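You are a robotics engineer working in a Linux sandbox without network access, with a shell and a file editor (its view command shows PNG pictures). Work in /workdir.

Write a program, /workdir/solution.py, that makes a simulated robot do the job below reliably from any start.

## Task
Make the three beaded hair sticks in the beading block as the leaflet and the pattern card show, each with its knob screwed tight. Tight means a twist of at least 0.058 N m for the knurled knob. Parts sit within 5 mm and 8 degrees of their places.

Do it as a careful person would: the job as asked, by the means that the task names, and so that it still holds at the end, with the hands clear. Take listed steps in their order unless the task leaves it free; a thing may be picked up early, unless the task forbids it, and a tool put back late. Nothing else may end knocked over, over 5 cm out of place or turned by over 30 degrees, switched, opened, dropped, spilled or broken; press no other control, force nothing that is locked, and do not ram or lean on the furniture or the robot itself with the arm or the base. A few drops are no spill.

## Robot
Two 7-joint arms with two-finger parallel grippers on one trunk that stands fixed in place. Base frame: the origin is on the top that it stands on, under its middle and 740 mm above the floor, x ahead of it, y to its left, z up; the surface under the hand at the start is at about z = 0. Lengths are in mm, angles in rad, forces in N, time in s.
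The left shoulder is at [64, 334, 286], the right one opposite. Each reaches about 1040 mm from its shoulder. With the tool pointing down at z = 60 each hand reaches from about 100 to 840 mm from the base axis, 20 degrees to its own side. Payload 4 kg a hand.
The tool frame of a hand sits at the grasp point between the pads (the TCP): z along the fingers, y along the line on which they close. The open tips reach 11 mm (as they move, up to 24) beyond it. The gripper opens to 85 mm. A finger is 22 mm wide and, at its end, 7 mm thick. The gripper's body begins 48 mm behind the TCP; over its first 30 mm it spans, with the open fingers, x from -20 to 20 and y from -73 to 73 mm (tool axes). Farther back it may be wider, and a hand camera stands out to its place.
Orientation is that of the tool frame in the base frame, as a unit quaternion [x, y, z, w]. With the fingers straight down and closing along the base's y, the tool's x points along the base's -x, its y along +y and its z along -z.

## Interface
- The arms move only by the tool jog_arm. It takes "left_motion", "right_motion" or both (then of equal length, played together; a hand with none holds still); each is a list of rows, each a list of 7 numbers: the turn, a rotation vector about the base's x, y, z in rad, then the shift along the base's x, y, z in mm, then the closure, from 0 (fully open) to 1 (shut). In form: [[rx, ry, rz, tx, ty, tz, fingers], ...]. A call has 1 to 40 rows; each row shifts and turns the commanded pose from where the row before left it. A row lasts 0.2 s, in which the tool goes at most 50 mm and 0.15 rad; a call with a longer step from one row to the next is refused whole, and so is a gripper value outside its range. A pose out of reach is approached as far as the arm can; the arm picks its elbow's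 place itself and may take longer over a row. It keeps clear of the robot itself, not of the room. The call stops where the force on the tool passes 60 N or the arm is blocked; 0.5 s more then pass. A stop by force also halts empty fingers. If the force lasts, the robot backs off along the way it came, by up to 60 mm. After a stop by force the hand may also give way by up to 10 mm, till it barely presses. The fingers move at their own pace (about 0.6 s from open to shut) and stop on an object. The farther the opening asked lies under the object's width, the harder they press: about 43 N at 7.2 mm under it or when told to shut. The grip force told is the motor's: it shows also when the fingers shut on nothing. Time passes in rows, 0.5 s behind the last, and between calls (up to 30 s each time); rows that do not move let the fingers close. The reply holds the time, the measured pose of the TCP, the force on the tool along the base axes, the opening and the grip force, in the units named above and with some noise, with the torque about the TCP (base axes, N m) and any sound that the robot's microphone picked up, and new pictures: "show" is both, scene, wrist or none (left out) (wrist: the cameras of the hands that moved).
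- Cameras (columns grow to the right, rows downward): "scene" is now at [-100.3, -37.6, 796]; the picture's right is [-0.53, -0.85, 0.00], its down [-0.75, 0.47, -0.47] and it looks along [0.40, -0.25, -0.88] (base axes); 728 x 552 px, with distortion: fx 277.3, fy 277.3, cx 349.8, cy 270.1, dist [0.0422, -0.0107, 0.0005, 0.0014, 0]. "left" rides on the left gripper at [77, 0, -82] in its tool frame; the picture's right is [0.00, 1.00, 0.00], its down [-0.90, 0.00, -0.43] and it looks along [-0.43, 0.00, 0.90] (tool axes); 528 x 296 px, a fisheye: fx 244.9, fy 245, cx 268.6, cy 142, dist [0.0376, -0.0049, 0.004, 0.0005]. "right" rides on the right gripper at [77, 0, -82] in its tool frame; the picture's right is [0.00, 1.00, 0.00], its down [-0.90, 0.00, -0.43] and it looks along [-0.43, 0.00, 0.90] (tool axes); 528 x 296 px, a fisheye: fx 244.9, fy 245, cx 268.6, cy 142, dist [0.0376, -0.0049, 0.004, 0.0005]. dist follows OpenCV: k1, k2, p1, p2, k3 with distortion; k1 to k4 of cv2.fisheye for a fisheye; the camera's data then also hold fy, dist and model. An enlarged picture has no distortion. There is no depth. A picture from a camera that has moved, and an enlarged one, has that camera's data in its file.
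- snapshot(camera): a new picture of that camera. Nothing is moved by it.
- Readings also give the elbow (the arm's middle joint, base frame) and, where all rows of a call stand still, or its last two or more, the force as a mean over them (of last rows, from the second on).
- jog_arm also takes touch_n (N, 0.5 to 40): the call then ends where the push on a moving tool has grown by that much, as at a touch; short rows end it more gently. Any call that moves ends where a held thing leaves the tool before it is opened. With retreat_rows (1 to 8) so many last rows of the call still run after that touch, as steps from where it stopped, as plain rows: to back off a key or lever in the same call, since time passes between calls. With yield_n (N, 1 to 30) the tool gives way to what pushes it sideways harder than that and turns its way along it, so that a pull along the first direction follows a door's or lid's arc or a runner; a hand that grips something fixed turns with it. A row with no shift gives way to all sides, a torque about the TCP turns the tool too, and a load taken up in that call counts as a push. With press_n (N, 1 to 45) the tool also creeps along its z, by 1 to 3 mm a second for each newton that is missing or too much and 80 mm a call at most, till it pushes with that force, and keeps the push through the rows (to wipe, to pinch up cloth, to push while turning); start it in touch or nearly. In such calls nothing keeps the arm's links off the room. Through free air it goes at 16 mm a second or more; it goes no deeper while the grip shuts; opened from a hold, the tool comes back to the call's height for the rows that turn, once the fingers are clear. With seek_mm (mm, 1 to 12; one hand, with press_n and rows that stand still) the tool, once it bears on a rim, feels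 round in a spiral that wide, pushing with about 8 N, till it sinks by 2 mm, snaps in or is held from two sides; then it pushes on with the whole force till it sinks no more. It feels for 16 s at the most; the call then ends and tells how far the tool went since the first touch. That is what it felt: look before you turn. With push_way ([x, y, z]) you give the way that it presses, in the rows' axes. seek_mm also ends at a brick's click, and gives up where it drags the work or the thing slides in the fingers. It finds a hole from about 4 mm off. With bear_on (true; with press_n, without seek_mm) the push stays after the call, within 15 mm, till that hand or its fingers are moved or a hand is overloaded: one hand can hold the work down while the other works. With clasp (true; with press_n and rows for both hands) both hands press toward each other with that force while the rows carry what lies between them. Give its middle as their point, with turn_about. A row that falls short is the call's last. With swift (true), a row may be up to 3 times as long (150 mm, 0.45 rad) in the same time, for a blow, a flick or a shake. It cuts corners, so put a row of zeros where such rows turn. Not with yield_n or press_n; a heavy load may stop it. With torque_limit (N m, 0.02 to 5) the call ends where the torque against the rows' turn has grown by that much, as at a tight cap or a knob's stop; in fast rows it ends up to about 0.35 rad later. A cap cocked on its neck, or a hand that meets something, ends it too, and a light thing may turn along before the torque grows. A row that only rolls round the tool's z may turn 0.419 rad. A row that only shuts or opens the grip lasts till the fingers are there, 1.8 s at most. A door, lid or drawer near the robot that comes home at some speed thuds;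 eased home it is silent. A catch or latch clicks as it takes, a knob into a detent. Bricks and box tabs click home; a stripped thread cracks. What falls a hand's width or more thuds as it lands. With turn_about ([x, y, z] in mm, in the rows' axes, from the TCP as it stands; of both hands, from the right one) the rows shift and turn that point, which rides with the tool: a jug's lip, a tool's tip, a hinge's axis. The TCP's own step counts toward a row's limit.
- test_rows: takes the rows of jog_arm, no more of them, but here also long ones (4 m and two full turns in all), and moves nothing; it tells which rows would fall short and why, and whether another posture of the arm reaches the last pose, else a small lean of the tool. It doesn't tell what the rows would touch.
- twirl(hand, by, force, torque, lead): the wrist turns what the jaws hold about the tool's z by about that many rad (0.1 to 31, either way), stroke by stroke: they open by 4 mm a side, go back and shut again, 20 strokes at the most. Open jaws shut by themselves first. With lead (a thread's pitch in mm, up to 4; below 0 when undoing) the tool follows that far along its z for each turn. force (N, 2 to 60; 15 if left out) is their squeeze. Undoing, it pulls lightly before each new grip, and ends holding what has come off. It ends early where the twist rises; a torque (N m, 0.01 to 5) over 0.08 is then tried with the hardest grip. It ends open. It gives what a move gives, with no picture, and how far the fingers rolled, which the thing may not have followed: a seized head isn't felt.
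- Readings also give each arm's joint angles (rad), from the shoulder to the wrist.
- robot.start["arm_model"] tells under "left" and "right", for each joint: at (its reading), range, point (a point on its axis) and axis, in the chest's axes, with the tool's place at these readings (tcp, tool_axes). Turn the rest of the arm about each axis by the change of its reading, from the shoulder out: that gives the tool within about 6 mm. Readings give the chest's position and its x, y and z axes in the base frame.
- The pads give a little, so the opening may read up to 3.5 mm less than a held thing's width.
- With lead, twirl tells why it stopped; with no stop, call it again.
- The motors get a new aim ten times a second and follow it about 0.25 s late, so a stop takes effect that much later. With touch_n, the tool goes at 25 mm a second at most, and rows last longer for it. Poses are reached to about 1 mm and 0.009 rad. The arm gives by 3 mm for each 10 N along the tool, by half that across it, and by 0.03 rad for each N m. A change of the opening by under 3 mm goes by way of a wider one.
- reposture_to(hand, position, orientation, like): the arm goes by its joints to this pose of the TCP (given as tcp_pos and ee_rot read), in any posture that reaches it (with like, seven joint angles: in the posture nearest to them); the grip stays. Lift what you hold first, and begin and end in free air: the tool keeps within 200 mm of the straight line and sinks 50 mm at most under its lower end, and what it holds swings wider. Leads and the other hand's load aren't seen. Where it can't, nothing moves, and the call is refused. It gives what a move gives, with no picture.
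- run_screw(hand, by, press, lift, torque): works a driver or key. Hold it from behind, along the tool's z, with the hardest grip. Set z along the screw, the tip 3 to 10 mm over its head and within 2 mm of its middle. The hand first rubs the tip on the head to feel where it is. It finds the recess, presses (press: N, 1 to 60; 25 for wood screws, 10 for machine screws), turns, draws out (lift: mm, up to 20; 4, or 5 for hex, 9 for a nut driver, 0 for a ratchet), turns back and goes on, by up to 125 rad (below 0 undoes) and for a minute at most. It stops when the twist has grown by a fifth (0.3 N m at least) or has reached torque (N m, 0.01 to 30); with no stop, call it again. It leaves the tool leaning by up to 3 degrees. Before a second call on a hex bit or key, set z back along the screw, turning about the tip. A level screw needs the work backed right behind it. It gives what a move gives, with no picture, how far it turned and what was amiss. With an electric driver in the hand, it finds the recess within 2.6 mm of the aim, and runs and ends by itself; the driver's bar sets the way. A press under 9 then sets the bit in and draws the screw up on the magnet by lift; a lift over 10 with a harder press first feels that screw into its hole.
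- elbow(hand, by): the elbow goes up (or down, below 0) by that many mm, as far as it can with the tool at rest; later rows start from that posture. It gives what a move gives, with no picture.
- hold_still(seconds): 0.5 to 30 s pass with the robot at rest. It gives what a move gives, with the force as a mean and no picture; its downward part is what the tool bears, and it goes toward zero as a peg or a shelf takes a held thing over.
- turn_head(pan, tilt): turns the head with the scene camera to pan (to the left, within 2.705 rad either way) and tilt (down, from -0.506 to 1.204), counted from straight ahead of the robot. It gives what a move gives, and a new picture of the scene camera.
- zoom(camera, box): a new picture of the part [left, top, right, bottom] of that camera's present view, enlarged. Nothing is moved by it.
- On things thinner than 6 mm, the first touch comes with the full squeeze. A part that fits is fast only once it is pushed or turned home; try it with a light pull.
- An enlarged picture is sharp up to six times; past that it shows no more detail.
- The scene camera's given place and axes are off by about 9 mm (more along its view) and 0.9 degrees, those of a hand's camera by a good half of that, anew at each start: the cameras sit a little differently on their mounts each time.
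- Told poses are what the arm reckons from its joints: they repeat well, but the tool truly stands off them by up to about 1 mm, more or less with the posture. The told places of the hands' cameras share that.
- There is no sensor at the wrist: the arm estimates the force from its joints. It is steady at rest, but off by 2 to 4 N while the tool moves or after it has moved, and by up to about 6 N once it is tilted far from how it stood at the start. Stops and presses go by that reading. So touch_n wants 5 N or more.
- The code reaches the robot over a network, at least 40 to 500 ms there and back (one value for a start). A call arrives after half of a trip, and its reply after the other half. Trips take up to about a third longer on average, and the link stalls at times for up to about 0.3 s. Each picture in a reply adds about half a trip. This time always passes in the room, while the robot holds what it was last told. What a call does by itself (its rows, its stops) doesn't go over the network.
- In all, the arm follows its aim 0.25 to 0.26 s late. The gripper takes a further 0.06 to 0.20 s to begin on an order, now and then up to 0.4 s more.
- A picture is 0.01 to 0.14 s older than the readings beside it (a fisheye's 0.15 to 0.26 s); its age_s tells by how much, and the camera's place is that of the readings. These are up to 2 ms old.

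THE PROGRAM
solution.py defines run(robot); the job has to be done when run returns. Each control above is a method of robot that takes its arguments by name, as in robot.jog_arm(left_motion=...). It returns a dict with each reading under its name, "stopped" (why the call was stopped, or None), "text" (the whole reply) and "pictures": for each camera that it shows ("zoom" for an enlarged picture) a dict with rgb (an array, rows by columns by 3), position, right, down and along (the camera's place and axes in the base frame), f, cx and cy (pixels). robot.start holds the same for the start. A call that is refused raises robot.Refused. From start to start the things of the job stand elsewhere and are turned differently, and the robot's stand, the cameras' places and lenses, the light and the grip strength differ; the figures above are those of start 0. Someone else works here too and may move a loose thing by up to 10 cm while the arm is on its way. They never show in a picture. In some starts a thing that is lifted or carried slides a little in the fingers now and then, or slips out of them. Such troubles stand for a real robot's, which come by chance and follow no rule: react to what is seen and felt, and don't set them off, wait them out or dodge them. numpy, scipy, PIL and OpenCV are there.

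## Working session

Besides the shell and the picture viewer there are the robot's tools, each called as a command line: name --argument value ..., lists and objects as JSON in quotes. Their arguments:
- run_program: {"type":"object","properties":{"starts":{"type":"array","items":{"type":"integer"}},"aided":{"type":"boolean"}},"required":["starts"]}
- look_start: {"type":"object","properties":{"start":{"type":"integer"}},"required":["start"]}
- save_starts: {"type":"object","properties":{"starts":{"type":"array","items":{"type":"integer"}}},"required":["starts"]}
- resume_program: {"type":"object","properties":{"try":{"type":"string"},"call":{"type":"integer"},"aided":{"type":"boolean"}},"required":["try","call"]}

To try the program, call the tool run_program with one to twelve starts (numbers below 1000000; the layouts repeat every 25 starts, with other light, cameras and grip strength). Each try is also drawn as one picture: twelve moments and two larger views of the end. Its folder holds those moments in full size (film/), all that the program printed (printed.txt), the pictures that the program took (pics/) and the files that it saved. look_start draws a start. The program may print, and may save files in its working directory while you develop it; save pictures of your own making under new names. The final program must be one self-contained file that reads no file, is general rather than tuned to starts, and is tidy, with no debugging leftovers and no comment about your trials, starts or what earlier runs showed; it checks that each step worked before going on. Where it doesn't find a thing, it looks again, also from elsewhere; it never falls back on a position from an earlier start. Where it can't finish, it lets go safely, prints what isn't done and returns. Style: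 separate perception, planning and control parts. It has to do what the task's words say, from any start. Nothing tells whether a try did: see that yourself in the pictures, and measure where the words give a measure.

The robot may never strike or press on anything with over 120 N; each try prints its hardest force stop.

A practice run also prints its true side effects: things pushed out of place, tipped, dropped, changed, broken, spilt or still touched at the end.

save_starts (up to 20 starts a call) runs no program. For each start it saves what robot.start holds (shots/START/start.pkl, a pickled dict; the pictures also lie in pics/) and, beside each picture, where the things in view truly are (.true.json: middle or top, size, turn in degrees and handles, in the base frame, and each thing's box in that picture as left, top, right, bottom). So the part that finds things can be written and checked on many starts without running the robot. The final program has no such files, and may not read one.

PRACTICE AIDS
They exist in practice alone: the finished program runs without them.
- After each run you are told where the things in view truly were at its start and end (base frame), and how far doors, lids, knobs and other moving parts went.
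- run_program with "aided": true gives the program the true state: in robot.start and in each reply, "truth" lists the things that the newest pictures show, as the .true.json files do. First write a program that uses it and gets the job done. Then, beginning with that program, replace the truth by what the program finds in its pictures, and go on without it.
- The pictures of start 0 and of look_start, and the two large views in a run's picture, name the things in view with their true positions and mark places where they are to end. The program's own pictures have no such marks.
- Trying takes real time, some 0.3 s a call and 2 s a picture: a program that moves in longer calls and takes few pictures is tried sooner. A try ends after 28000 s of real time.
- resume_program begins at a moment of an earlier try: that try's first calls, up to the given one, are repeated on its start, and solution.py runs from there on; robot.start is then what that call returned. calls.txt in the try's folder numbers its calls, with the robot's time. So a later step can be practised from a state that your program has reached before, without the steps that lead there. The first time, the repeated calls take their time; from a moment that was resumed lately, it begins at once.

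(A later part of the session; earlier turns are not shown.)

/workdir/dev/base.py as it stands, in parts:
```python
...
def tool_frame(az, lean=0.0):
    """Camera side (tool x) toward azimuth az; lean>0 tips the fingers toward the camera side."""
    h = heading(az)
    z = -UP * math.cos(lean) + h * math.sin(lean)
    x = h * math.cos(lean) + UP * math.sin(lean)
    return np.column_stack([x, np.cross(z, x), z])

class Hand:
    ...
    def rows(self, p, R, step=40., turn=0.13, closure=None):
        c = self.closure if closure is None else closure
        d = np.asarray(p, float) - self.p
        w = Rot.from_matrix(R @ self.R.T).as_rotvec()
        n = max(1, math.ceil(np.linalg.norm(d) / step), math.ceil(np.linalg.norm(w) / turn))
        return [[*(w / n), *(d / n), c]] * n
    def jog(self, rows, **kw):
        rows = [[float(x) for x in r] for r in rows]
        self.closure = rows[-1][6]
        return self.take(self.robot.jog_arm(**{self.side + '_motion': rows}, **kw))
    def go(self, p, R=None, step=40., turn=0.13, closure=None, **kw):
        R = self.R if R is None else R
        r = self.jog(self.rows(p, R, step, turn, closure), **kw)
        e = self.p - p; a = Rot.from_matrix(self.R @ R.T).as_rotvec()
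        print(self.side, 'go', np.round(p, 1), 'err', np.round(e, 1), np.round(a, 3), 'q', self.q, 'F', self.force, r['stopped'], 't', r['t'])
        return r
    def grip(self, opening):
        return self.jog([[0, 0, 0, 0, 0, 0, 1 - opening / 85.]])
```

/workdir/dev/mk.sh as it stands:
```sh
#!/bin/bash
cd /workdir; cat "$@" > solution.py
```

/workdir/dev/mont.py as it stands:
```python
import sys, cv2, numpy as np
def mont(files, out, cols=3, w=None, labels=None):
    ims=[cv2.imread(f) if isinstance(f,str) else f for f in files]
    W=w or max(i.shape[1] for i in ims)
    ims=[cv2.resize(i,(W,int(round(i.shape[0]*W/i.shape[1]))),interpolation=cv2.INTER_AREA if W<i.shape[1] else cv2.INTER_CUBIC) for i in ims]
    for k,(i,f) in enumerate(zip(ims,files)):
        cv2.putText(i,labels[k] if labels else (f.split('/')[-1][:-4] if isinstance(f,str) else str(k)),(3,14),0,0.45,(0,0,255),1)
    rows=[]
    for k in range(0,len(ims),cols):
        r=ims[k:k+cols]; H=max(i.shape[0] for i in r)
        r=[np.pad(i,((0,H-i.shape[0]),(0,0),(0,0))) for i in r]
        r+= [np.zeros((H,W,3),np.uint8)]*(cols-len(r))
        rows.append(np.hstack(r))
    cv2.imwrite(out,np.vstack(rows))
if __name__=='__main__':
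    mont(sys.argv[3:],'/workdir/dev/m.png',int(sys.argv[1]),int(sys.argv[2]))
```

View /workdir/dev/m.png

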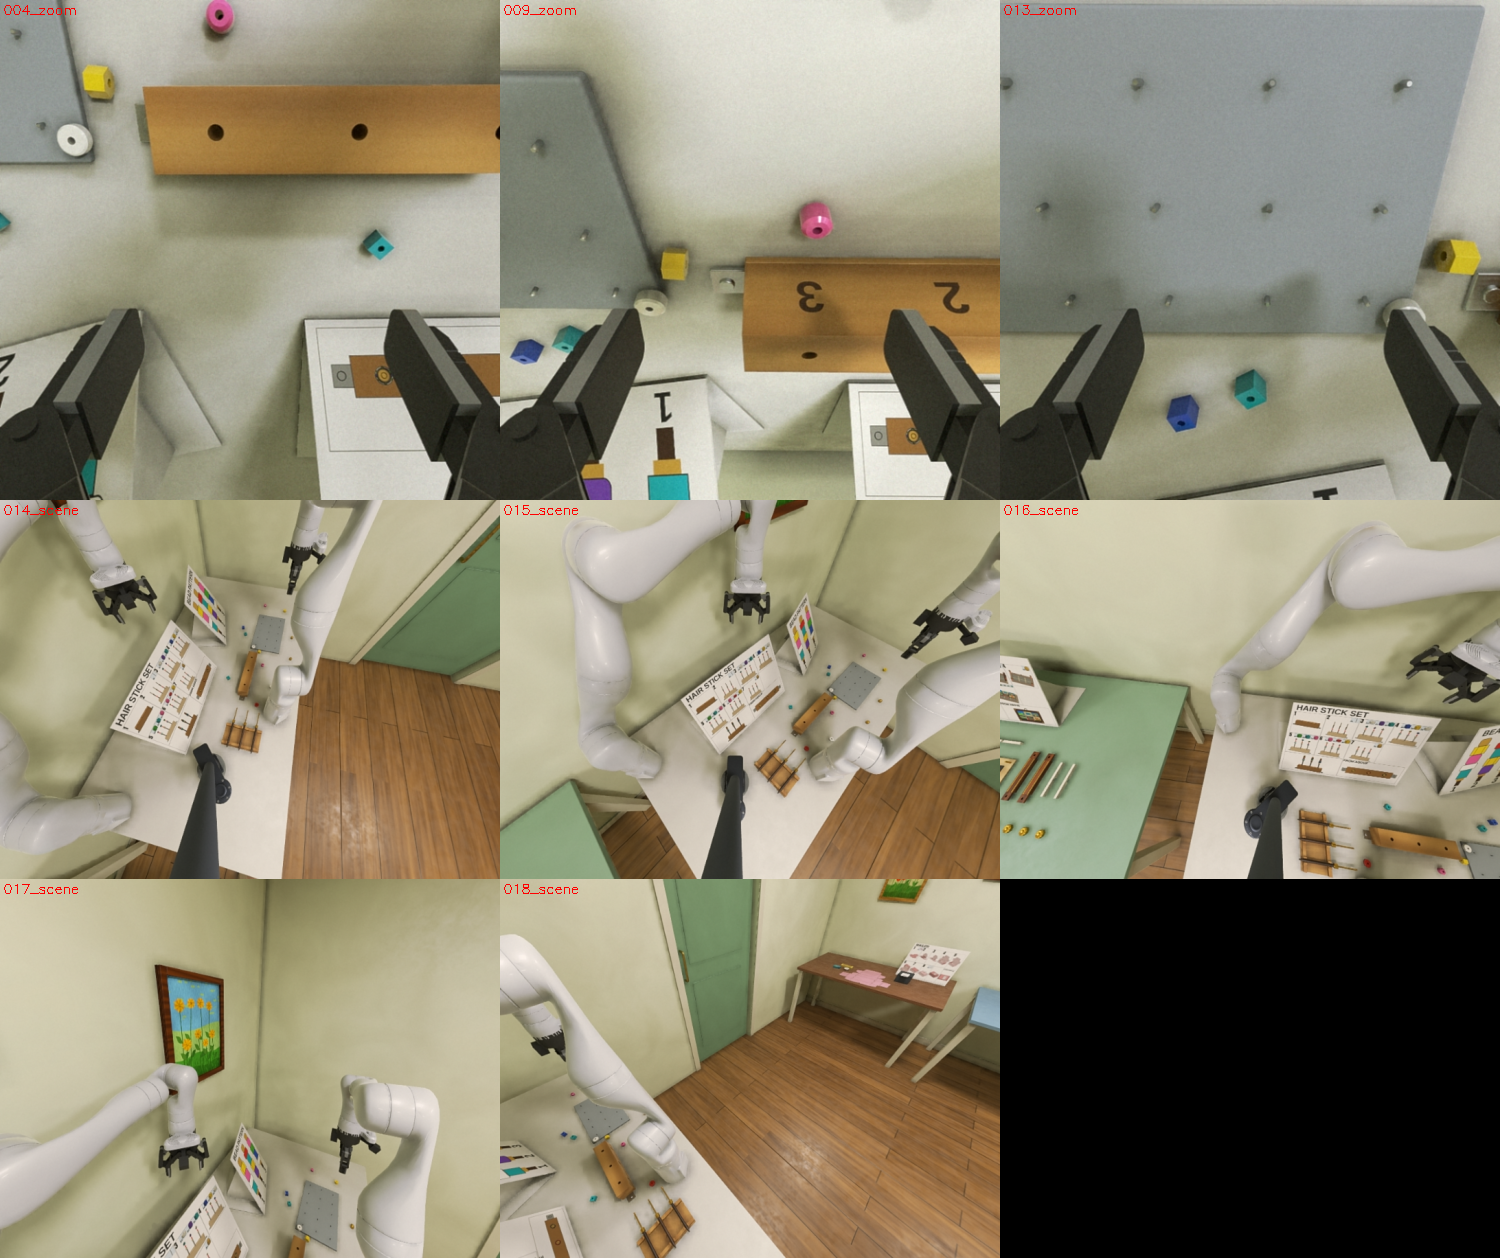

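```bash
cd /workdir; cat > dev/cam.py <<'EOF'
import json, numpy as np, cv2
class Cam:
    def __init__(s, d):
        s.p=np.array(d['position'],float)
        R=np.column_stack([d['right'],d['down'],d['along']]).astype(float)
        u,_,v=np.linalg.svd(R); s.R=u@v
        s.K=np.array([[d['f'],0,d['cx']],[0,d.get('fy',d['f']),d['cy']],[0,0,1.]])
        s.model=d.get('model'); s.dist=np.array(d.get('dist',[0,0,0,0,0]),float)
    def ray(s,px):
        px=np.array(px,float).reshape(-1,1,2)
        n=cv2.fisheye.undistortPoints(px,s.K,s.dist) if s.model=='fisheye' else cv2.undistortPoints(px,s.K,s.dist)
        n=n.reshape(-1,2); d=np.c_[n,np.ones(len(n))]@s.R.T
        return d/np.linalg.norm(d,axis=1)[:,None]
    def on(s,px,z):
        d=s.ray(px); return s.p+d*((z-s.p[2])/d[:,2])[:,None]
    def proj(s,P):
        c=((np.array(P,float).reshape(-1,3)-s.p)@s.R).reshape(-1,1,3)
        z=np.zeros(3)
        return (cv2.fisheye.projectPoints(c,z,z,s.K,s.dist) if s.model=='fisheye' else cv2.projectPoints(c,z,z,s.K,s.dist))[0].reshape(-1,2)
def load(f):
    return cv2.imread(f+'.png'), Cam(json.load(open(f+'.json')))
def tri(obs):
    A=np.zeros((3,3));b=np.zeros(3)
    for c,px in obs:
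        d=c.ray(px)[0];M=np.eye(3)-np.outer(d,d);A+=M;b+=M@c.p
    return np.linalg.solve(A,b)
def uv(P):
    P=np.array(P,float); k=.5**.5
    return np.stack([(P[...,0]-P[...,1])*k,(P[...,0]+P[...,1])*k,P[...,2]],-1)
EOF
python3 - <<'EOF'
import sys; sys.path.insert(0,'dev')
from cam import *
np.set_printoptions(precision=1,suppress=True)
D='runs/004_start0/pics/'
c={k:load(D+k)[1] for k in ('001_right','003_right','005_right','008_right','011_right','014_right')}
k=528/700
def m(name,x,y,ox,oy): return (c[name],[(x-ox)*k,(y-oy)*k])
for nm,obs in dict(h3=[m('001_right',429,118,0,0),m('003_right',1021,88,700,0),m('005_right',464,681,0,392),m('008_right',1105,691,700,392),m('011_right',657,1058,0,784),m('014_right',1221,987,700,784)],
  h2=[m('001_right',504,120,0,0),m('003_right',1154,90,700,0),m('014_right',1269,986,700,784)],
  h1=[m('001_right',567,123,0,0),m('003_right',1264,99,700,0),m('008_right',1316,672,700,392),m('014_right',1308,985,700,784)],
  c_back3=[m('001_right',390,141,0,0),m('003_right',963,127,700,0),m('008_right',1043,705,700,392),m('011_right',604,1094,0,784)],
  c_front3=[m('003_right',958,52,700,0),m('011_right',633,1026,0,784)],
  c_back1=[m('001_right',589,143,0,0),m('003_right',1299,134,700,0),m('005_right',606,683,0,392),m('014_right',1321,998,700,784)],
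  mat_a=[m('001_right',138,143,0,0),m('005_right',169,663,0,392),m('014_right',957,989,700,784)],
  mat_b=[m('005_right',135,548,0,392),m('014_right',943,878,700,784),m('011_right',45,824,0,784)],
  mat_c=[m('005_right',375,544,0,392),m('014_right',1153,876,700,784),m('008_right',901,436,700,392)],
  pink=[m('001_right',424,53,0,0),m('005_right',464,610,0,392),m('008_right',1113,563,700,392),m('011_right',646,937,0,784)],
  ).items():
    P=tri(obs);print(nm,P,uv(P))
# leaflet in start 0: bottom corners on the table
z=load('runs/003_start0/pics/001_zoom')[1]
B=z.on([[568,199],[440,560]],0);print('leaf bottom',B,uv(B),np.linalg.norm(B[0]-B[1]))
e=(B[0]-B[1])/np.linalg.norm(B[0]-B[1])
for b,px in ((B[0],[388,12]),(B[1],[147,441])):
    d=z.ray(px)[0];t=((b-z.p)@e)/(d@e);T=z.p+t*d;print(' top',T,uv(T),np.linalg.norm(T-b))
z=load('runs/003_start0/pics/002_zoom')[1]
B=z.on([[480,293],[489,510]],0);print('card bottom',B,uv(B),np.linalg.norm(B[0]-B[1]))
e=(B[0]-B[1])/np.linalg.norm(B[0]-B[1])
for b,px in ((B[0],[253,16]),(B[1],[230,259])):
    d=z.ray(px)[0];t=((b-z.p)@e)/(d@e);T=z.p+t*d;print(' top',T,uv(T),np.linalg.norm(T-b))
z=load('runs/003_start0/pics/003_zoom')[1]
for n,px in dict(tip=[303,76],col0=[275,184],col1=[270,209],taper=[215,400],point=[211,430],tip1=[501,122],point1=[428,485],ca=[210,210],cb=[529,284],cc=[161,400],cd=[490,482],colw0=[262,196],colw1=[286,200],w0=[237,300],w1=[252,303],pw0=[286,130],pw1=[294,132]).items():
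    print(n,uv(z.on(px,20))[0])
print(uv([[29,-210,20],[97,-142,20],[60,-330,0],[60,330,0]]))
s=load(D+'014_scene')[1]
print('table',uv(s.on([[433,132],[302,111],[412,545],[113,430]],0)))
print('pole',s.on([[312,410],[318,440],[296,358]],0))
EOF
```

```text
h3 [ 326.6 -382.2   52.5] [501.2 -39.3  52.5]
h2 [ 272.9 -329.4   53.8] [425.9 -39.9  53.8]
h1 [ 220.  -277.1   53.3] [351.5 -40.4  53.3]
c_back3 [ 366.5 -391.5   52.8] [536.  -17.7  52.8]
c_front3 [ 334.6 -421.5   50.3] [534.7 -61.4  50.3]
c_back1 [ 210.9 -242.8   61.1] [320.8 -22.6  61.1]
mat_a [ 593.1 -603.5   -1.7] [846.1  -7.3  -1.7]
mat_b [ 478.  -710.4   10.2] [ 840.4 -164.3   10.2]
mat_c [ 302.2 -537.1   10.2] [ 593.4 -166.1   10.2]
pink [ 285.4 -423.    10.5] [500.9 -97.3  10.5]
leaf bottom [[ 414.2 -221.2    0. ]
 [ 108.    90.5    0. ]] [[449.3 136.4   0. ]
 [ 12.4 140.3   0. ]] 436.9267626300496
 top [ 520.4 -116.9  268.6] [450.6 285.3 268.6] 307.11478683163097
 top [176.9 158.2 338.5] [ 13.2 237.  338.5] 351.99946775009363
card bottom [[ 743.6 -457.8    0. ]
 [ 508.5 -331.2    0. ]] [[849.5 202.1   0. ]
 [593.7 125.4   0. ]] 267.02186931699
 top [ 816.3 -322.9  265.3] [805.5 348.9 265.3] 306.34202428494297
 top [ 581.  -196.6  262. ] [549.8 271.8 262. ] 303.32641986698343
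tip [250.9 -15.6  20. ]
col0 [195.2 -15.2  20. ]
col1 [182.9 -15.8  20. ]
taper [ 93.  -12.9  20. ]
point [ 80.2 -14.4  20. ]
tip1 [ 249.1 -113.5   20. ]
point1 [  78.8 -112.    20. ]
ca [176.2  11.4  20. ]
cb [ 175.  -139.9   20. ]
cc [87.7 10.5 20. ]
cd [  86. -138.   20.]
colw0 [188.2 -10.7  20. ]
colw1 [188.8 -22.1  20. ]
w0 [138.2 -11.4  20. ]
w1 [138.4 -18.4  20. ]
pw0 [222.3 -14.   20. ]
pw1 [222.2 -18.   20. ]
[[ 169.  -128.    20. ]
 [ 169.   -31.8   20. ]
 [ 275.8 -190.9    0. ]
 [-190.9  275.8    0. ]]
table [[1117.8 -204.     0. ]
 [1134.1  398.3    0. ]
 [-233.4 -272.8    0. ]
 [-187.2  461.8    0. ]]
pole [[-29.8  31.9   0. ]
 [-94.   49.9   0. ]
 [105.9   9.    0. ]]
```

```bash
cd /workdir; cat >> dev/base.py <<'EOF'

K = .5 ** .5
def W(u, v, z):
    return np.array([(u + v) * K, (v - u) * K, z])
def look_box(pic_cam, P, half):
    pass
def still(hand, n=2, **kw):
    return hand.jog([[0, 0, 0, 0, 0, 0, hand.closure]] * n, **kw)
d = math.radians
EOF
cat > dev/e2.py <<'EOF'
def run(robot):
    R = Hand(robot, 'right'); L = Hand(robot, 'left')
    R.go(W(600, -60, 300), tool_frame(d(225)))
    for u, v, z, az, lean in ((425, -30, 130, 225, 0), (425, -80, 130, 225, 0), (460, -40, 130, 290, 0), (460, -40, 130, 350, 0), (440, -60, 140, 400, 0), (440, -60, 140, 400, 20),(480, -60, 140, 315, 25)):
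        R.go(W(u, v, z), tool_frame(d(az), d(lean)))
        p0 = R.p.copy(); R0 = R.R.copy()
        r = still(R, 2, show='wrist')
        print('  settle', R.p - p0, Rot.from_matrix(R.R @ R0.T).as_rotvec().round(4))
    R.go(W(700, -150, 250), tool_frame(d(315)))
    L.go(W(250, 100, 380), tool_frame(d(250)))
    L.go(W(170, -60, 330), tool_frame(d(315)), show='scene')
    for u, v, z, az, lean in ((170, -50, 120, 315, 0), (190, -32, 60, 315, 0), (330, -30, 130, 315, 0), (400, -30, 130, 315, 20), (400, -30, 140, 270, 20), (380, -30, 130, 315, 60)):
        L.go(W(u, v, z), tool_frame(d(az), d(lean)))
        r = still(L, 2, show='wrist')
    L.go(W(400, -40, 150), tool_frame(d(315), d(90)))
    still(L, 2, show='both')
    robot.zoom(camera='scene', box=[270, 200, 430, 420])
    L.go(W(300, -40, 150), tool_frame(d(315), d(90)), show='scene')
    R.go(W(600, -150, 200), tool_frame(d(315), d(-30)), show='wrist')
EOF
dev/mk.sh dev/base.py dev/e2.py
```

```text
(no output)
```

run_program --starts '[0]'

```text
start 0: the program ran to its end; ended at 54 s after 35 calls; force stops 0; side effects: none; picture: runs/005_start0/film.png
truly, at the start (base frame, mm): hair stick middle [29.0, -210.0, 20.0], turned 45.0 degrees; cube bead middle [311.0, -245.0, 7.0], turned -130.0 degrees; disc bead middle [169.0, -393.0, 5.0], turned -77.0 degrees; barrel bead middle [288.0, -425.0, 7.0], turned -44.0 degrees; hexagon bead middle [364.0, -455.0, 8.0], turned -155.0 degrees; hair stick middle [63.0, -176.0, 20.0], turned 45.0 degrees; barrel bead middle [195.0, -552.0, 7.0], turned 27.0 degrees; hexagon bead middle [535.0, -750.0, 6.0], turned -71.0 degrees; cube bead middle [501.0, -459.0, 7.0], turned -56.0 degrees; disc bead middle [129.0, -284.0, 5.0],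 turned 165.0 degrees; hair stick middle [97.0, -142.0, 20.0], turned 45.0 degrees; disc bead middle [402.0, -446.0, 13.0], turned 44.0 degrees; cube bead middle [547.0, -474.0, 7.0], turned 110.0 degrees; hexagon bead middle [198.0, -482.0, 6.0], turned 57.0 degrees; barrel bead middle [630.0, -677.0, 7.0], turned -158.0 degrees; knurled knob middle [170.0, -514.0, 8.0], turned -144.0 degrees
truly, at the end (base frame, mm): hair stick middle [29.0, -210.0, 20.0], turned 45.0 degrees; cube bead middle [311.0, -245.0, 7.0], turned -130.0 degrees; disc bead middle [169.0, -393.0, 5.0], turned -77.0 degrees; barrel bead middle [288.0, -425.0, 7.0], turned -44.0 degrees; hexagon bead middle [364.0, -455.0, 8.0], turned -155.0 degrees; hair stick middle [63.0, -176.0, 20.0], turned 45.0 degrees; barrel bead middle [195.0, -552.0, 7.0], turned 27.0 degrees; cube bead middle [501.0, -459.0, 7.0], turned -56.0 degrees; disc bead middle [129.0, -284.0, 5.0], turned 165.0 degrees; hair stick middle [97.0, -142.0, 20.0], turned 45.0 degrees; disc bead middle [402.0, -446.0, 13.0], turned 44.0 degrees; cube bead middle [547.0, -474.0, 7.0], turned 110.0 degrees; hexagon bead middle [198.0, -482.0, 6.0], turned 57.0 degrees; knurled knob middle [170.0, -514.0, 8.0], turned -144.0 degrees; knurled knob middle [353.0, -659.0, 8.0], turned -40.0 degrees; knurled knob middle [247.0, -566.0, 8.0], turned -113.0 degrees
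t go [ 268.7 -353.6  140. ] err [-0.5 -0.4  0.2] [-0.001  0.008  0.002] q [-0.904  0.134 -0.85   2.431  0.175  0.635  0.616] F [ 0.   0.3 -1. ] None t 16.5
  settle [ 0.2  0.1 -0.2] [-0.     -0.     -0.0044]
right go [ 268.7 -353.6  140. ] err [ 0.6 -0.   0.2] [-0.098  0.119 -0.   ] q [-1.653  0.157 -1.368  2.529 -0.021  0.475  1.011] F [-0.8 -0.7 -1.8] None t 19.3
  settle [0. 0. 0.] [0. 0. 0.]
right go [ 297.  -381.8  140. ] err [-25.   26.1   2. ] [0.015 0.255 1.418] q [-1.712  0.298 -1.557  2.529  0.337  0.487  0.529] F [ 0.  -1.5 -1.8] None t 21.9
  settle [ 0.   0.1 -0.1] [0. 0. 0.]
right go [ 388.9 -601.   250. ] err [-0.9 -0.9 -0.8] [-0.003 -0.003 -0.005] q [-1.243  0.445 -0.801  1.63   0.337  1.208 -0.419] F [-0.9  0.2  1.9] None t 26.0
left go [ 247.5 -106.1  380. ] err [-0.3 -0.   0.3] [-0.002 -0.001 -0.002] q [ 1.253  0.387  0.15   1.138 -0.056  1.616  0.805] F [-1.4  0.4  0. ] None t 28.6
left go [  77.8 -162.6  330. ] err [ 0.4 -0.6 -0.3] [ 0.003  0.001 -0.   ] q [ 1.689  0.445  0.265  1.218 -0.113  1.494 -0.654] F [-0.6  0.8 -0.1] None t 30.9
left go [  84.9 -155.6  120. ] err [-0.3  0.6 -0.2] [-0.002  0.001  0.006] q [ 1.682  0.62   0.257  1.655 -0.192  0.89  -0.572] F [-0.6  1.   0.5] None t 32.8
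left go [ 111.7 -157.    60. ] err [ 0.5 -0.6 -0.2] [ 0.003  0.003 -0.   ] q [ 1.599  0.728  0.218  1.682 -0.216  0.757 -0.489] F [-1.3 -0.4  1. ] None t 34.8
left go [ 212.1 -254.6  130. ] err [ 0.2  0.6 -0.6] [ 0.003  0.003 -0.   ] q [ 1.419  0.853  0.227  1.134 -0.187  1.178 -0.408] F [-1.6  0.   0. ] None t 37.3
left go [ 261.6 -304.1  130. ] err [-0.2 -1.6  0.5] [ 0.003 -0.001 -0.002] q [ 1.518  0.815  0.328  1.297 -0.086  0.757 -0.483] F [-2.8 -0.4  1.2] None t 39.5
left go [ 261.6 -304.1  140. ] err [ 0.7  0.4 -0.1] [-0.001 -0.003 -0.002] q [ 1.147  0.773 -0.106  1.326 -0.068  0.716  0.407] F [-2.3  1.2 -0.1] None t 42.7
left go [ 247.5 -289.9  130. ] err [-1.1  0.1  0.2] [-0.001  0.004 -0.003] q [ 1.819  0.836  0.361  1.934 -0.969 -0.585  0.187] F [-2.1  0.2  2.1] None t 46.9
left go [ 254.6 -311.1  150. ] err [0.7 0.2 0.6] [-0.    -0.    -0.001] q [ 1.756  1.141  0.187  1.883 -0.899 -1.36  -0.01 ] F [-1.3  2.1  2.6] None t 49.5
left go [ 183.8 -240.4  150. ] err [ 39.2 -38.9  -0.3] [-0.001 -0.001  0.002] q [ 1.724  1.136  0.019  1.965 -0.934 -1.538  0.024] F [-1.2  1.7  3.7] None t 51.8
right go [ 318.2 -530.3  200. ] err [0.2 0.6 1. ] [0.009 0.    0.001] q [-1.157  0.682 -0.749  1.59   0.255  1.545 -0.443] F [-0.8  0.7  2.5] None t 53.4
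```

```bash
cd /workdir/runs/005_start0; head -12 printed.txt | cut -c1-200; ls pics | grep png | tr '\n' ' '; cd pics;  python3 /workdir/dev/mont.py 3 520 $(ls *.png | grep -v ^000 | grep -v right)
```

```text
right go [ 381.8 -466.7  300. ] err [-0.4  0.6 -0.2] [-0.003  0.003  0.   ] q [-0.229  0.113  0.194  1.765 -0.019  1.267 -1.929] F [0.2 0.5 1.1] None t 2.0
right go [ 279.3 -321.7  130. ] err [-0.7 -0.6 -0.9] [ 0.002  0.001 -0.004] q [ 3.000e-02  1.190e-01  2.000e-03  2.456e+00 -2.000e-03  5.690e-01
 -2.384e+00] F [-1.1  0.8  0.5] None t 4.0
  settle [ 0.4 -0.5  0.4] [ 0.0026 -0.0011 -0.    ]
right go [ 244.  -357.1  130. ] err [0.8 0.1 0.4] [-0.001  0.002  0.005] q [-0.405  0.058 -0.265  2.525  0.03   0.562 -2.236] F [-0.7  1.5 -0.2] None t 6.5
  settle [-0.2 -0.2  0. ] [-0.      0.     -0.0018]
right go [ 297.  -353.6  130. ] err [ 0.2  0.2 -0.2] [ 0.002 -0.001  0.004] q [-0.454  0.178 -0.393  2.391  0.117  0.588 -1.248] F [-0.8 -1.6 -0.2] None t 10.1
  settle [-0.4  0.1  0. ] [ 0.      0.     -0.0028]
right go [ 297.  -353.6  130. ] err [-0.2  0.7  0.1] [-0.002  0.    -0.002] q [-0.658  0.208 -0.637  2.386  0.22   0.6   -0.328] F [0.9 0.8 1.5] None t 13.5
  settle [ 0.   0.  -0.1] [ 0.002  -0.0002 -0.002 ]
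right go [ 268.7 -353.6  140. ] err [-0.5 -0.4  0.2] [-0.001  0.008  0.002] q [-0.904  0.134 -0.85   2.431  0.175  0.635  0.616] F [ 0.   0.3 -1. ] None t 16.5
  settle [ 0.2  0.1 -0.2] [-0.     -0.     -0.0044]
000_left.png 000_right.png 000_scene.png 003_right.png 006_right.png 008_right.png 011_right.png 013_right.png 016_right.png 018_right.png 022_scene.png 024_left.png 026_left.png 029_left.png 031_left.png 034_left.png 036_left.png 039_left.png 039_scene.png 040_zoom.png 041_scene.png 042_right.png 
```

View /workdir/dev/m.png

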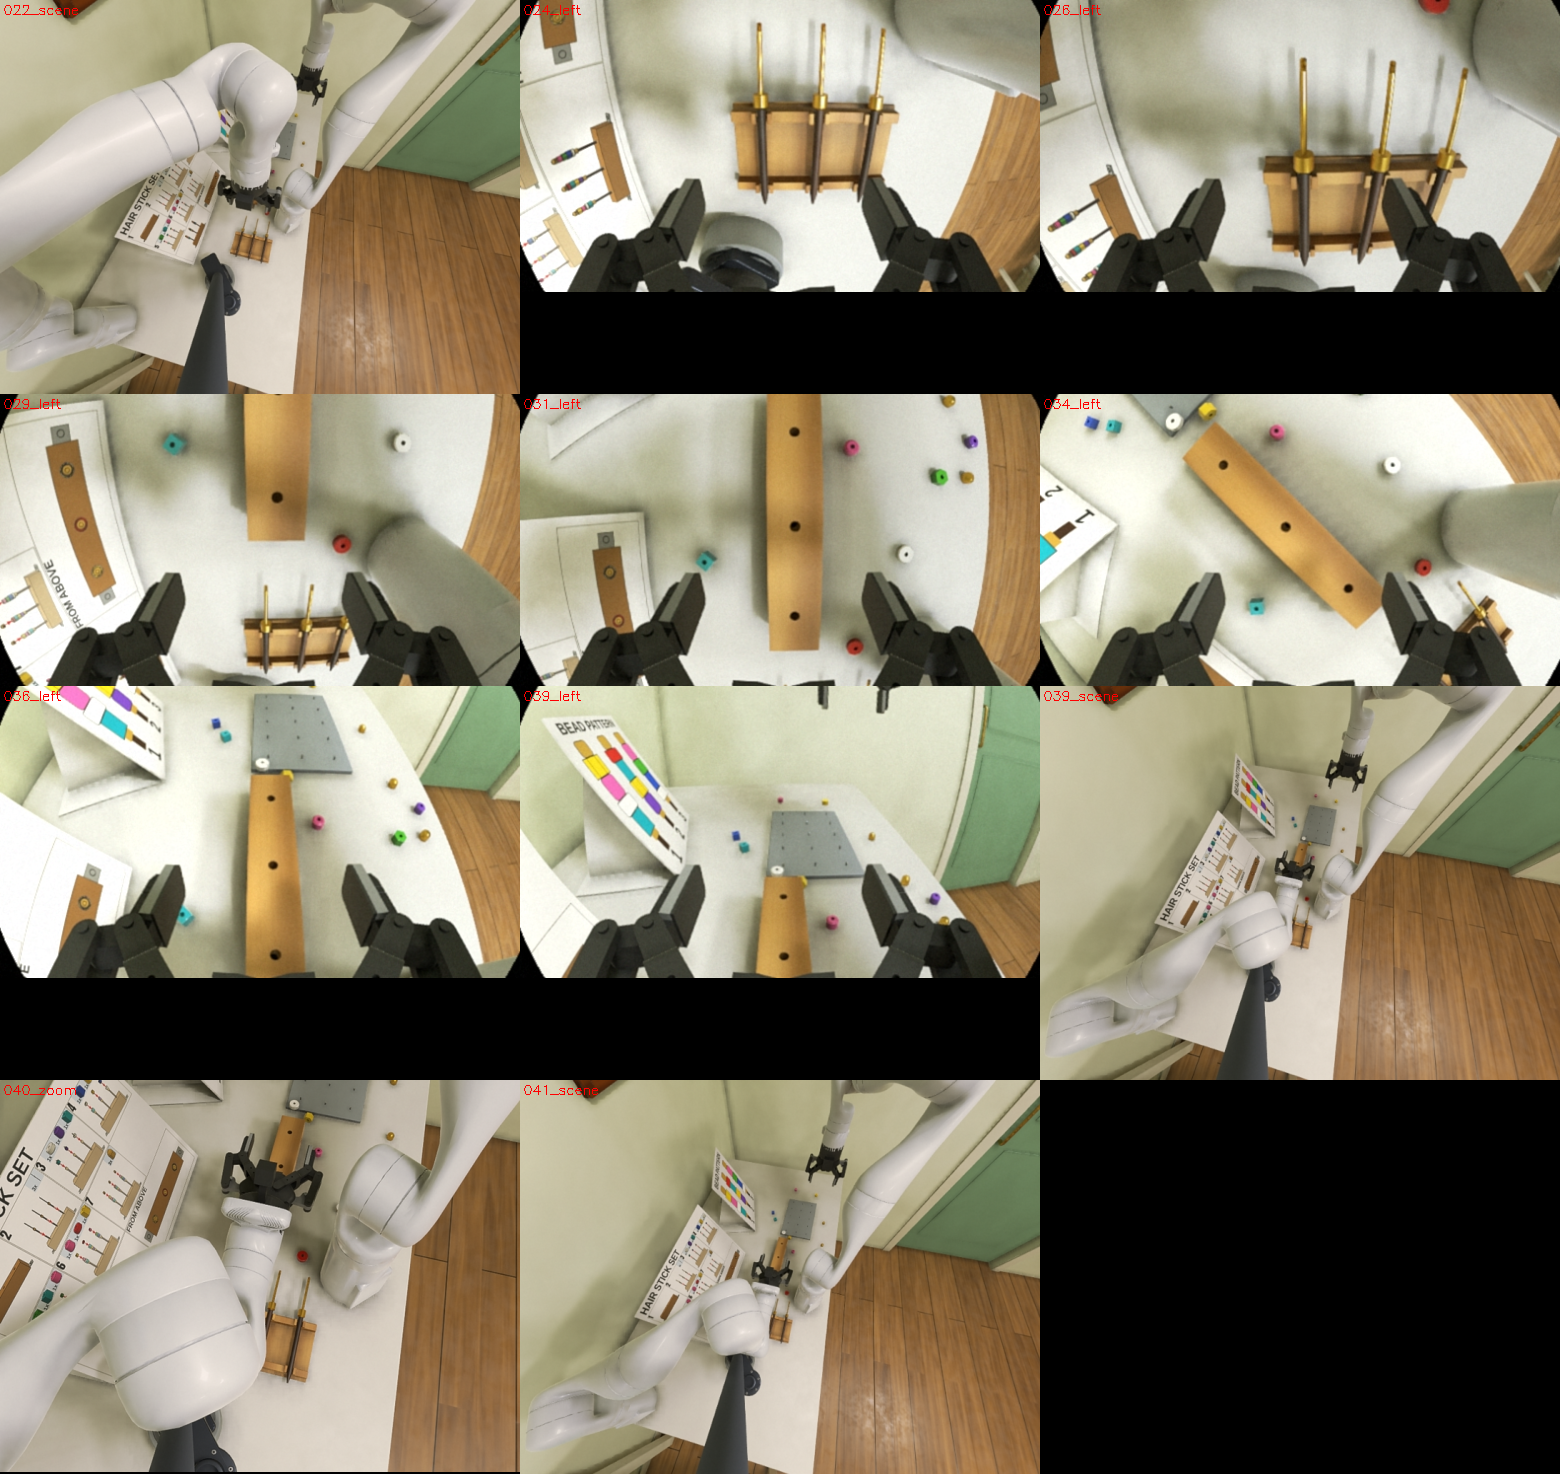

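```bash
cd /workdir; cat > dev/t_cal.py <<'EOF'
import sys; sys.path.insert(0,'dev')
from cam import *
import glob
from scipy.optimize import least_squares
from scipy.spatial.transform import Rotation as Rot
np.set_printoptions(precision=2,suppress=True)
K=.5**.5
def W(u,v,z): return np.array([(u+v)*K,(v-u)*K,z])
def ortho(im,c,P,half,res):
    g=np.arange(-half,half+1e-6,res); X,Y=np.meshgrid(g,g)
    pts=np.stack([P[0]+X,P[1]+Y,np.full_like(X,P[2])],-1)
    px=c.proj(pts.reshape(-1,3)).reshape(X.shape+(2,)).astype(np.float32)
    return cv2.remap(im,px[...,0],px[...,1],cv2.INTER_CUBIC),pts,px
def hole(im,c,P):
    o,pts,px=ortho(im,c,P,15,.2)
    if px.min()<0 or px[...,0].max()>527 or px[...,1].max()>295: return None
    r=o[...,2].astype(np.float32); r=cv2.GaussianBlur(r,(0,0),1)
    hi=np.median(r); lo=np.percentile(r,2)
    if lo>0.5*hi: return None
    n,lab,st,cen=cv2.connectedComponentsWithStats((r<(hi+lo)/2).astype(np.uint8))
    for i in range(1,n):
        dia=2*np.sqrt(st[i,4]/np.pi)*.2
        if 6<dia<11 and st[i,2]*.2<12 and st[i,3]*.2<12:
            Q=pts[lab==i].mean(0); return c.proj(Q)[0],dia
H0=np.array([W(u,-40,54) for u in (350,425,500)])
for side,files in (('right',sorted(glob.glob('runs/005_start0/pics/0[0-9][0-9]_right.png'))[1:]),('left',sorted(glob.glob('runs/005_start0/pics/0[0-9][0-9]_left.png'))[1:])):
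    obs=[]
    for f in files:
        im,c=load(f[:-4])
        for k in range(3):
            h=hole(im,c,H0[k])
            if h is not None: obs.append((c,k,h[0],f[-13:-4],h[1]))
    def res(x):
        dR=Rot.from_rotvec(x[:3]/100).as_matrix(); out=[]
        for c,k,px,_,_ in obs:
            d=c.R@dR@c.R.T@c.ray(px)[0]; o=c.p+c.R@x[3:6]; e=x[6:].reshape(3,3)[k]-o
            out.append(e-d*(e@d))
        return np.r_[np.concatenate(out)/0.3,x[:3]/0.9,x[3:6]/5]
    s=least_squares(res,np.r_[np.zeros(6),H0.ravel()])
    cov=np.linalg.inv(s.jac.T@s.jac)
    print(side,s.x[:6],'sd',np.sqrt(np.diag(cov))[:9]); print(uv(s.x[6:].reshape(3,3)))
    for o,r in zip(obs,s.fun[:-6].reshape(-1,3)*.3): print('  ',o[3],o[1],round(o[4],2),r)
EOF
python3 dev/t_cal.py
```

```text
right [ 1.6  -0.27  0.48 -1.72  2.72 -1.27] sd [0.28 0.18 0.28 0.38 0.45 0.89 0.34 0.32 0.87]
[[354.83 -39.55  53.02]
 [430.69 -40.09  53.97]
 [506.18 -40.68  54.47]]
   003_right 0 7.9 [ 0.18 -0.5  -0.31]
   003_right 1 8.08 [ 0.1  -0.03  0.02]
   003_right 2 8.09 [ 0.3  -0.15  0.2 ]
   006_right 0 7.8 [-0.37 -0.06 -0.12]
   006_right 1 8.06 [0.02 0.38 0.19]
   006_right 2 7.88 [0.38 0.44 0.39]
   008_right 0 7.76 [-0.07  0.32  0.33]
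   008_right 1 7.89 [0.05 0.08 0.03]
   008_right 2 7.95 [-0.06 -0.22 -0.05]
   011_right 0 7.58 [-0.49 -0.08  0.41]
   011_right 1 7.91 [-0.25 -0.41  0.06]
   011_right 2 8.09 [ 0.01 -0.31  0.04]
   013_right 0 7.9 [ 0.1  -0.2  -0.09]
   013_right 1 8.04 [-0.27 -0.19  0.11]
   013_right 2 7.95 [-0.69 -0.02 -0.01]
   016_right 0 7.92 [ 0.29  0.28 -0.09]
   016_right 1 8.09 [ 0.17  0.24 -0.06]
   016_right 2 8.04 [-0.01  0.24 -0.09]
   018_right 0 7.88 [ 0.36  0.23 -0.13]
   018_right 1 7.9 [ 0.18  0.15 -0.05]
   018_right 2 8.12 [-0.08  0.28 -0.11]
   042_right 1 8.24 [-0.01 -0.22 -0.32]
   042_right 2 7.87 [ 0.16 -0.26 -0.37]
left [-0.39 -0.06  0.18  1.57  1.86 -5.32] sd [0.82 0.54 0.28 1.17 1.57 0.91 0.66 0.64 2.51]
[[355.76 -40.07  50.04]
 [431.28 -40.07  51.53]
 [506.2  -39.94  51.98]]
   /029_left 0 7.73 [ 0.13 -0.02 -0.04]
   /031_left 0 7.33 [-0.03 -0.01  0.01]
   /031_left 1 7.74 [-0.14 -0.1   0.01]
   /031_left 2 7.61 [-0.02 -0.04  0.01]
   /034_left 0 7.39 [-0.1   0.03  0.03]
   /034_left 1 7.63 [ 0.04 -0.02  0.  ]
   /034_left 2 7.8 [ 0.05 -0.01  0.02]
   /036_left 1 7.52 [ 0.11  0.12 -0.01]
   /036_left 2 7.61 [-0.11  0.09 -0.12]
   /039_left 2 7.55 [ 0.07 -0.05  0.1 ]
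```

```bash
cd /workdir; python3 - <<'EOF'
s=open('dev/base.py').read()
s=s.replace("""def look_box(pic_cam, P, half):
    pass
""","""np.set_printoptions(precision=3, suppress=True, linewidth=200)
STD = ('t', 'left_', 'right_', 'chest', 'head', 'stopped', 'text', 'pictures', 'truth', 'left joints', 'right joints')
def extra(r):
    e = {k: v for k, v in r.items() if not (k == 't' or k.startswith(STD[1:]))}
    lines = [l for l in r['text'].split('\\n') if not l.startswith(('t:',) + STD[1:])]
    return lines
def truth(r, name):
    return [(t['centre'], t['tilt'], t['foot_top_z']) for t in r.get('truth', []) if name in t['name']]
def zoom_at(robot, hand, P, half=44):
    c = hand.R.T @ (np.asarray(P) - hand.p) - [77, 0, -82]
    x, y, z = c[1], -0.902 * c[0] - 0.431 * c[2], -0.431 * c[0] + 0.902 * c[2]
    th = math.atan2(math.hypot(x, y), z); k = 245 * th * (1 + 0.0376 * th * th) / max(math.hypot(x, y), 1e-6)
    u, v = 268.6 + k * x, 142 + k * y
    u = min(max(u, half), 528 - half); v = min(max(v, half), 296 - half)
    return robot.zoom(camera=hand.side, box=[int(u - half), int(v - half), int(u + half), int(v + half)])
""")
s=s.replace("r['stopped'], 't', r['t'])","r['stopped'], 't', r['t'], 'open', self.opening, extra(r))")
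open('dev/base.py','w').write(s)
EOF
cat > dev/e3.py <<'EOF'
def run(robot):
    R = Hand(robot, 'right'); L = Hand(robot, 'left')
    R.go(W(700, -150, 250), tool_frame(d(270)))
    L.go(W(250, 100, 380), tool_frame(d(250)))
    L.go(W(195, -32, 330), tool_frame(d(315)))
    L.go(W(195, -32, 90), tool_frame(d(315)), closure=1 - 30 / 85)
    still(L); zoom_at(robot, L, W(192, -32, 20), 60)
    U = W(1, 0, 0)
    for name, p, Rm in (('s1 plain', W(195, -128, 36), tool_frame(d(315))),
                        ('s1 roll15', W(195, -124, 36), Rot.from_rotvec(-U * d(15)).as_matrix() @ tool_frame(d(315))),
                        ('s1 roll25', W(195, -121, 35), Rot.from_rotvec(-U * d(25)).as_matrix() @ tool_frame(d(315))),
                        ('s1 roll25 lean15', W(199, -121, 35), Rot.from_rotvec(-U * d(25)).as_matrix() @ tool_frame(d(315), d(-15))),
                        ('s2 plain', W(195, -80, 36), tool_frame(d(315))),
                        ('s2 lean15', W(195, -80, 36), tool_frame(d(315), d(-15))),
                        ('s1 shaft', W(150, -128, 36), tool_frame(d(315)))):
        print(name, robot.test_rows(left_motion=[[float(x) for x in r] for r in L.rows(p, Rm, 1000, 3)])['text'])
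    L.go(W(195, -31.8, 36), tool_frame(d(315)), step=15, touch_n=10)
    r = L.grip(0); print(r['left_opening'], r['left_grasp_force'], extra(r))
    L.go(W(195, -31.8, 150), tool_frame(d(315)), step=20)
    r = still(L, show='wrist'); print(truth(r, 'stick'), L.p)
    L.go(W(300, -40, 220), tool_frame(d(315), d(20)))
    L.go(W(430, -40, 200), tool_frame(d(315), d(90)))
    for name, p, Rm in [('h1 lean%d yaw%d z%d' % (l, y, z), W(355, -40, z) - 16 * tool_frame(d(315 + y), d(l))[:, 2], tool_frame(d(315 + y), d(l))) for l in (90, 75) for y in (-20, -10, 0, 10, 20) for z in (118, 175)]:
        print(name, robot.test_rows(left_motion=[[float(x) for x in r] for r in L.rows(p, Rm, 1000, 3)])['text'][:200])
    L.go(W(505 - 16, -40, 175), tool_frame(d(315), d(90)))
    L.go(W(505 - 16, -40, 170), tool_frame(d(315), d(90)))
    r = still(L, show='both'); print(truth(r, 'stick'), L.p)
    for z in (150, 135, 125, 115, 105):
        r = L.go(W(505 - 16, -40, z), tool_frame(d(315), d(90)), step=4, touch_n=10)
        if r['stopped']: break
    r = still(L, show='wrist'); print(truth(r, 'stick'), L.p, L.force)
    r = L.grip(30); print(extra(r))
    r = still(L, show='wrist'); print(truth(r, 'stick'))
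    L.go(W(440, -40, 125), tool_frame(d(315), d(90)))
    r = still(L, show='wrist'); print(truth(r, 'stick'))
    zoom_at(robot, L, W(505, -40, 160), 44)
    zoom_at(robot, L, W(505, -40, 110), 44)
EOF
dev/mk.sh dev/base.py dev/e3.py
```

```text
(no output)
```

run_program --starts '[0]' --aided true

```text
start 0: the program ran to its end; ended at 43 s after 54 calls; force stops 0; side effects: none; picture: runs/006_start0/film.png
truly, at the start (base frame, mm): hair stick middle [29.0, -210.0, 20.0], turned 45.0 degrees; cube bead middle [311.0, -245.0, 7.0], turned -130.0 degrees; disc bead middle [169.0, -393.0, 5.0], turned -77.0 degrees; barrel bead middle [288.0, -425.0, 7.0], turned -44.0 degrees; hexagon bead middle [364.0, -455.0, 8.0], turned -155.0 degrees; hair stick middle [63.0, -176.0, 20.0], turned 45.0 degrees; barrel bead middle [195.0, -552.0, 7.0], turned 27.0 degrees; hexagon bead middle [535.0, -750.0, 6.0], turned -71.0 degrees; cube bead middle [501.0, -459.0, 7.0], turned -56.0 degrees; disc bead middle [129.0, -284.0, 5.0], turned 165.0 degrees; hair stick middle [97.0, -142.0, 20.0], turned 45.0 degrees; disc bead middle [402.0, -446.0, 13.0], turned 44.0 degrees; cube bead middle [547.0, -474.0, 7.0], turned 110.0 degrees; hexagon bead middle [198.0, -482.0, 6.0], turned 57.0 degrees; barrel bead middle [630.0, -677.0, 7.0], turned -158.0 degrees; knurled knob middle [170.0, -514.0, 8.0], turned -144.0 degrees
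truly, at the end (base frame, mm): hair stick middle [29.0, -210.0, 20.0], turned 45.0 degrees; cube bead middle [311.0, -245.0, 7.0], turned -130.0 degrees; barrel bead middle [288.0, -425.0, 7.0], turned -44.0 degrees; hexagon bead middle [364.0, -455.0, 8.0], turned -155.0 degrees; hair stick middle [63.0, -176.0, 20.0], turned 45.0 degrees; barrel bead middle [195.0, -552.0, 7.0], turned 27.0 degrees; hexagon bead middle [535.0, -750.0, 6.0], turned -71.0 degrees; cube bead middle [501.0, -459.0, 7.0], turned -56.0 degrees; disc bead middle [129.0, -284.0, 5.0], turned 165.0 degrees; hair stick middle [327.0, -385.0, 89.0], turned -18.0 degrees; disc bead middle [402.0, -446.0, 13.0], turned 44.0 degrees; cube bead middle [547.0, -474.0, 7.0], turned 110.0 degrees; hexagon bead middle [198.0, -482.0, 6.0], turned 57.0 degrees; barrel bead middle [630.0, -677.0, 7.0], turned -158.0 degrees; knurled knob middle [170.0, -514.0, 8.0], turned -144.0 degrees; knurled knob middle [353.0, -659.0, 8.0], turned -40.0 degrees
 in reach
h1 lean75 yaw-20 z175 every row is in reach
h1 lean75 yaw-10 z118 every row is in reach
h1 lean75 yaw-10 z175 every row is in reach
h1 lean75 yaw0 z118 every row is in reach
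h1 lean75 yaw0 z175 every row is in reach
h1 lean75 yaw10 z118 every row is in reach
h1 lean75 yaw10 z175 every row is in reach
h1 lean75 yaw20 z118 every row is in reach
h1 lean75 yaw20 z175 every row is in reach
left go [ 317.5 -374.1  175. ] err [-0.2  0.6 -0.8] [-0.    -0.    -0.001] q [ 1.21   1.192 -0.452  1.66   2.595  1.522 -2.618] F [-2.5  2.2  3.9] None t 28.6 open 11.7 []
left go [ 317.5 -374.1  170. ] err [1.2 0.3 0.3] [-0.    -0.     0.002] q [ 1.208  1.201 -0.449  1.655  2.601  1.522 -2.621] F [-2.1  1.7  4. ] None t 29.4 open 11.7 []
[([29.0, -210.0, 20.0], 90, [12.0, 27.0]), ([63.0, -176.0, 20.0], 90, [12.0, 27.0]), ([328.0, -384.0, 145.0], 0, [61.0, 229.0])] [ 318.6 -373.8  170.6]
left go [ 317.5 -374.1  150. ] err [-0.2 -0.   0.4] [-0.    -0.     0.005] q [ 1.216  1.246 -0.44   1.634  2.615  1.543 -2.641] F [-1.   1.1  3.5] None t 32.2 open 11.7 []
left go [ 317.5 -374.1  135. ] err [-0.4  0.2 -0.8] [-0.    -0.    -0.001] q [ 1.22   1.279 -0.431  1.618  2.625  1.552 -2.651] F [-1.5  2.7  4.4] None t 33.6 open 11.7 []
left go [ 317.5 -374.1  125. ] err [-0.3 -0.   0. ] [-0.001 -0.001  0.002] q [ 1.223  1.299 -0.428  1.607  2.63   1.555 -2.66 ] F [-1.5  1.7  5. ] None t 34.8 open 11.7 []
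left go [ 317.5 -374.1  115. ] err [ 0.4 -0.1 -0.5] [0.001 0.001 0.002] q [ 1.225  1.321 -0.421  1.593  2.639  1.562 -2.667] F [-2.3  1.9  4. ] None t 36.0 open 11.7 []
left go [ 317.5 -374.1  105. ] err [ 0.7 -1.   9.1] [-0.008 -0.006  0.005] q [ 1.229  1.33  -0.419  1.583  2.642  1.571 -2.67 ] F [-2.2  2.3  4.8] stopped in row 3 (left hand): the force on the tool changed by as much as was asked; the commanded pose now lies on the row's line, as far along as the tool got t 37.7 open 11.7 []
[([29.0, -210.0, 20.0], 90, [12.0, 27.0]), ([63.0, -176.0, 20.0], 90, [12.0, 27.0]), ([328.0, -385.0, 89.0], 1, [5.0, 173.0])] [ 318.  -374.6  114.2] [-0.5  2.2  4.4]
[]
[([29.0, -210.0, 20.0], 90, [12.0, 27.0]), ([63.0, -176.0, 20.0], 90, [12.0, 27.0]), ([327.0, -385.0, 89.0], 1, [5.0, 173.0])]
left go [ 282.8 -339.4  125. ] err [ 0.9  0.6 -0.3] [-0.    -0.     0.002] q [ 1.255  1.292 -0.454  1.738  2.597  1.693 -2.704] F [-0.5  2.2  2.2] None t 42.0 open 30.4 []
[([29.0, -210.0, 20.0], 90, [12.0, 27.0]), ([63.0, -176.0, 20.0], 90, [12.0, 27.0]), ([327.0, -385.0, 89.0], 1, [5.0, 173.0])]
```

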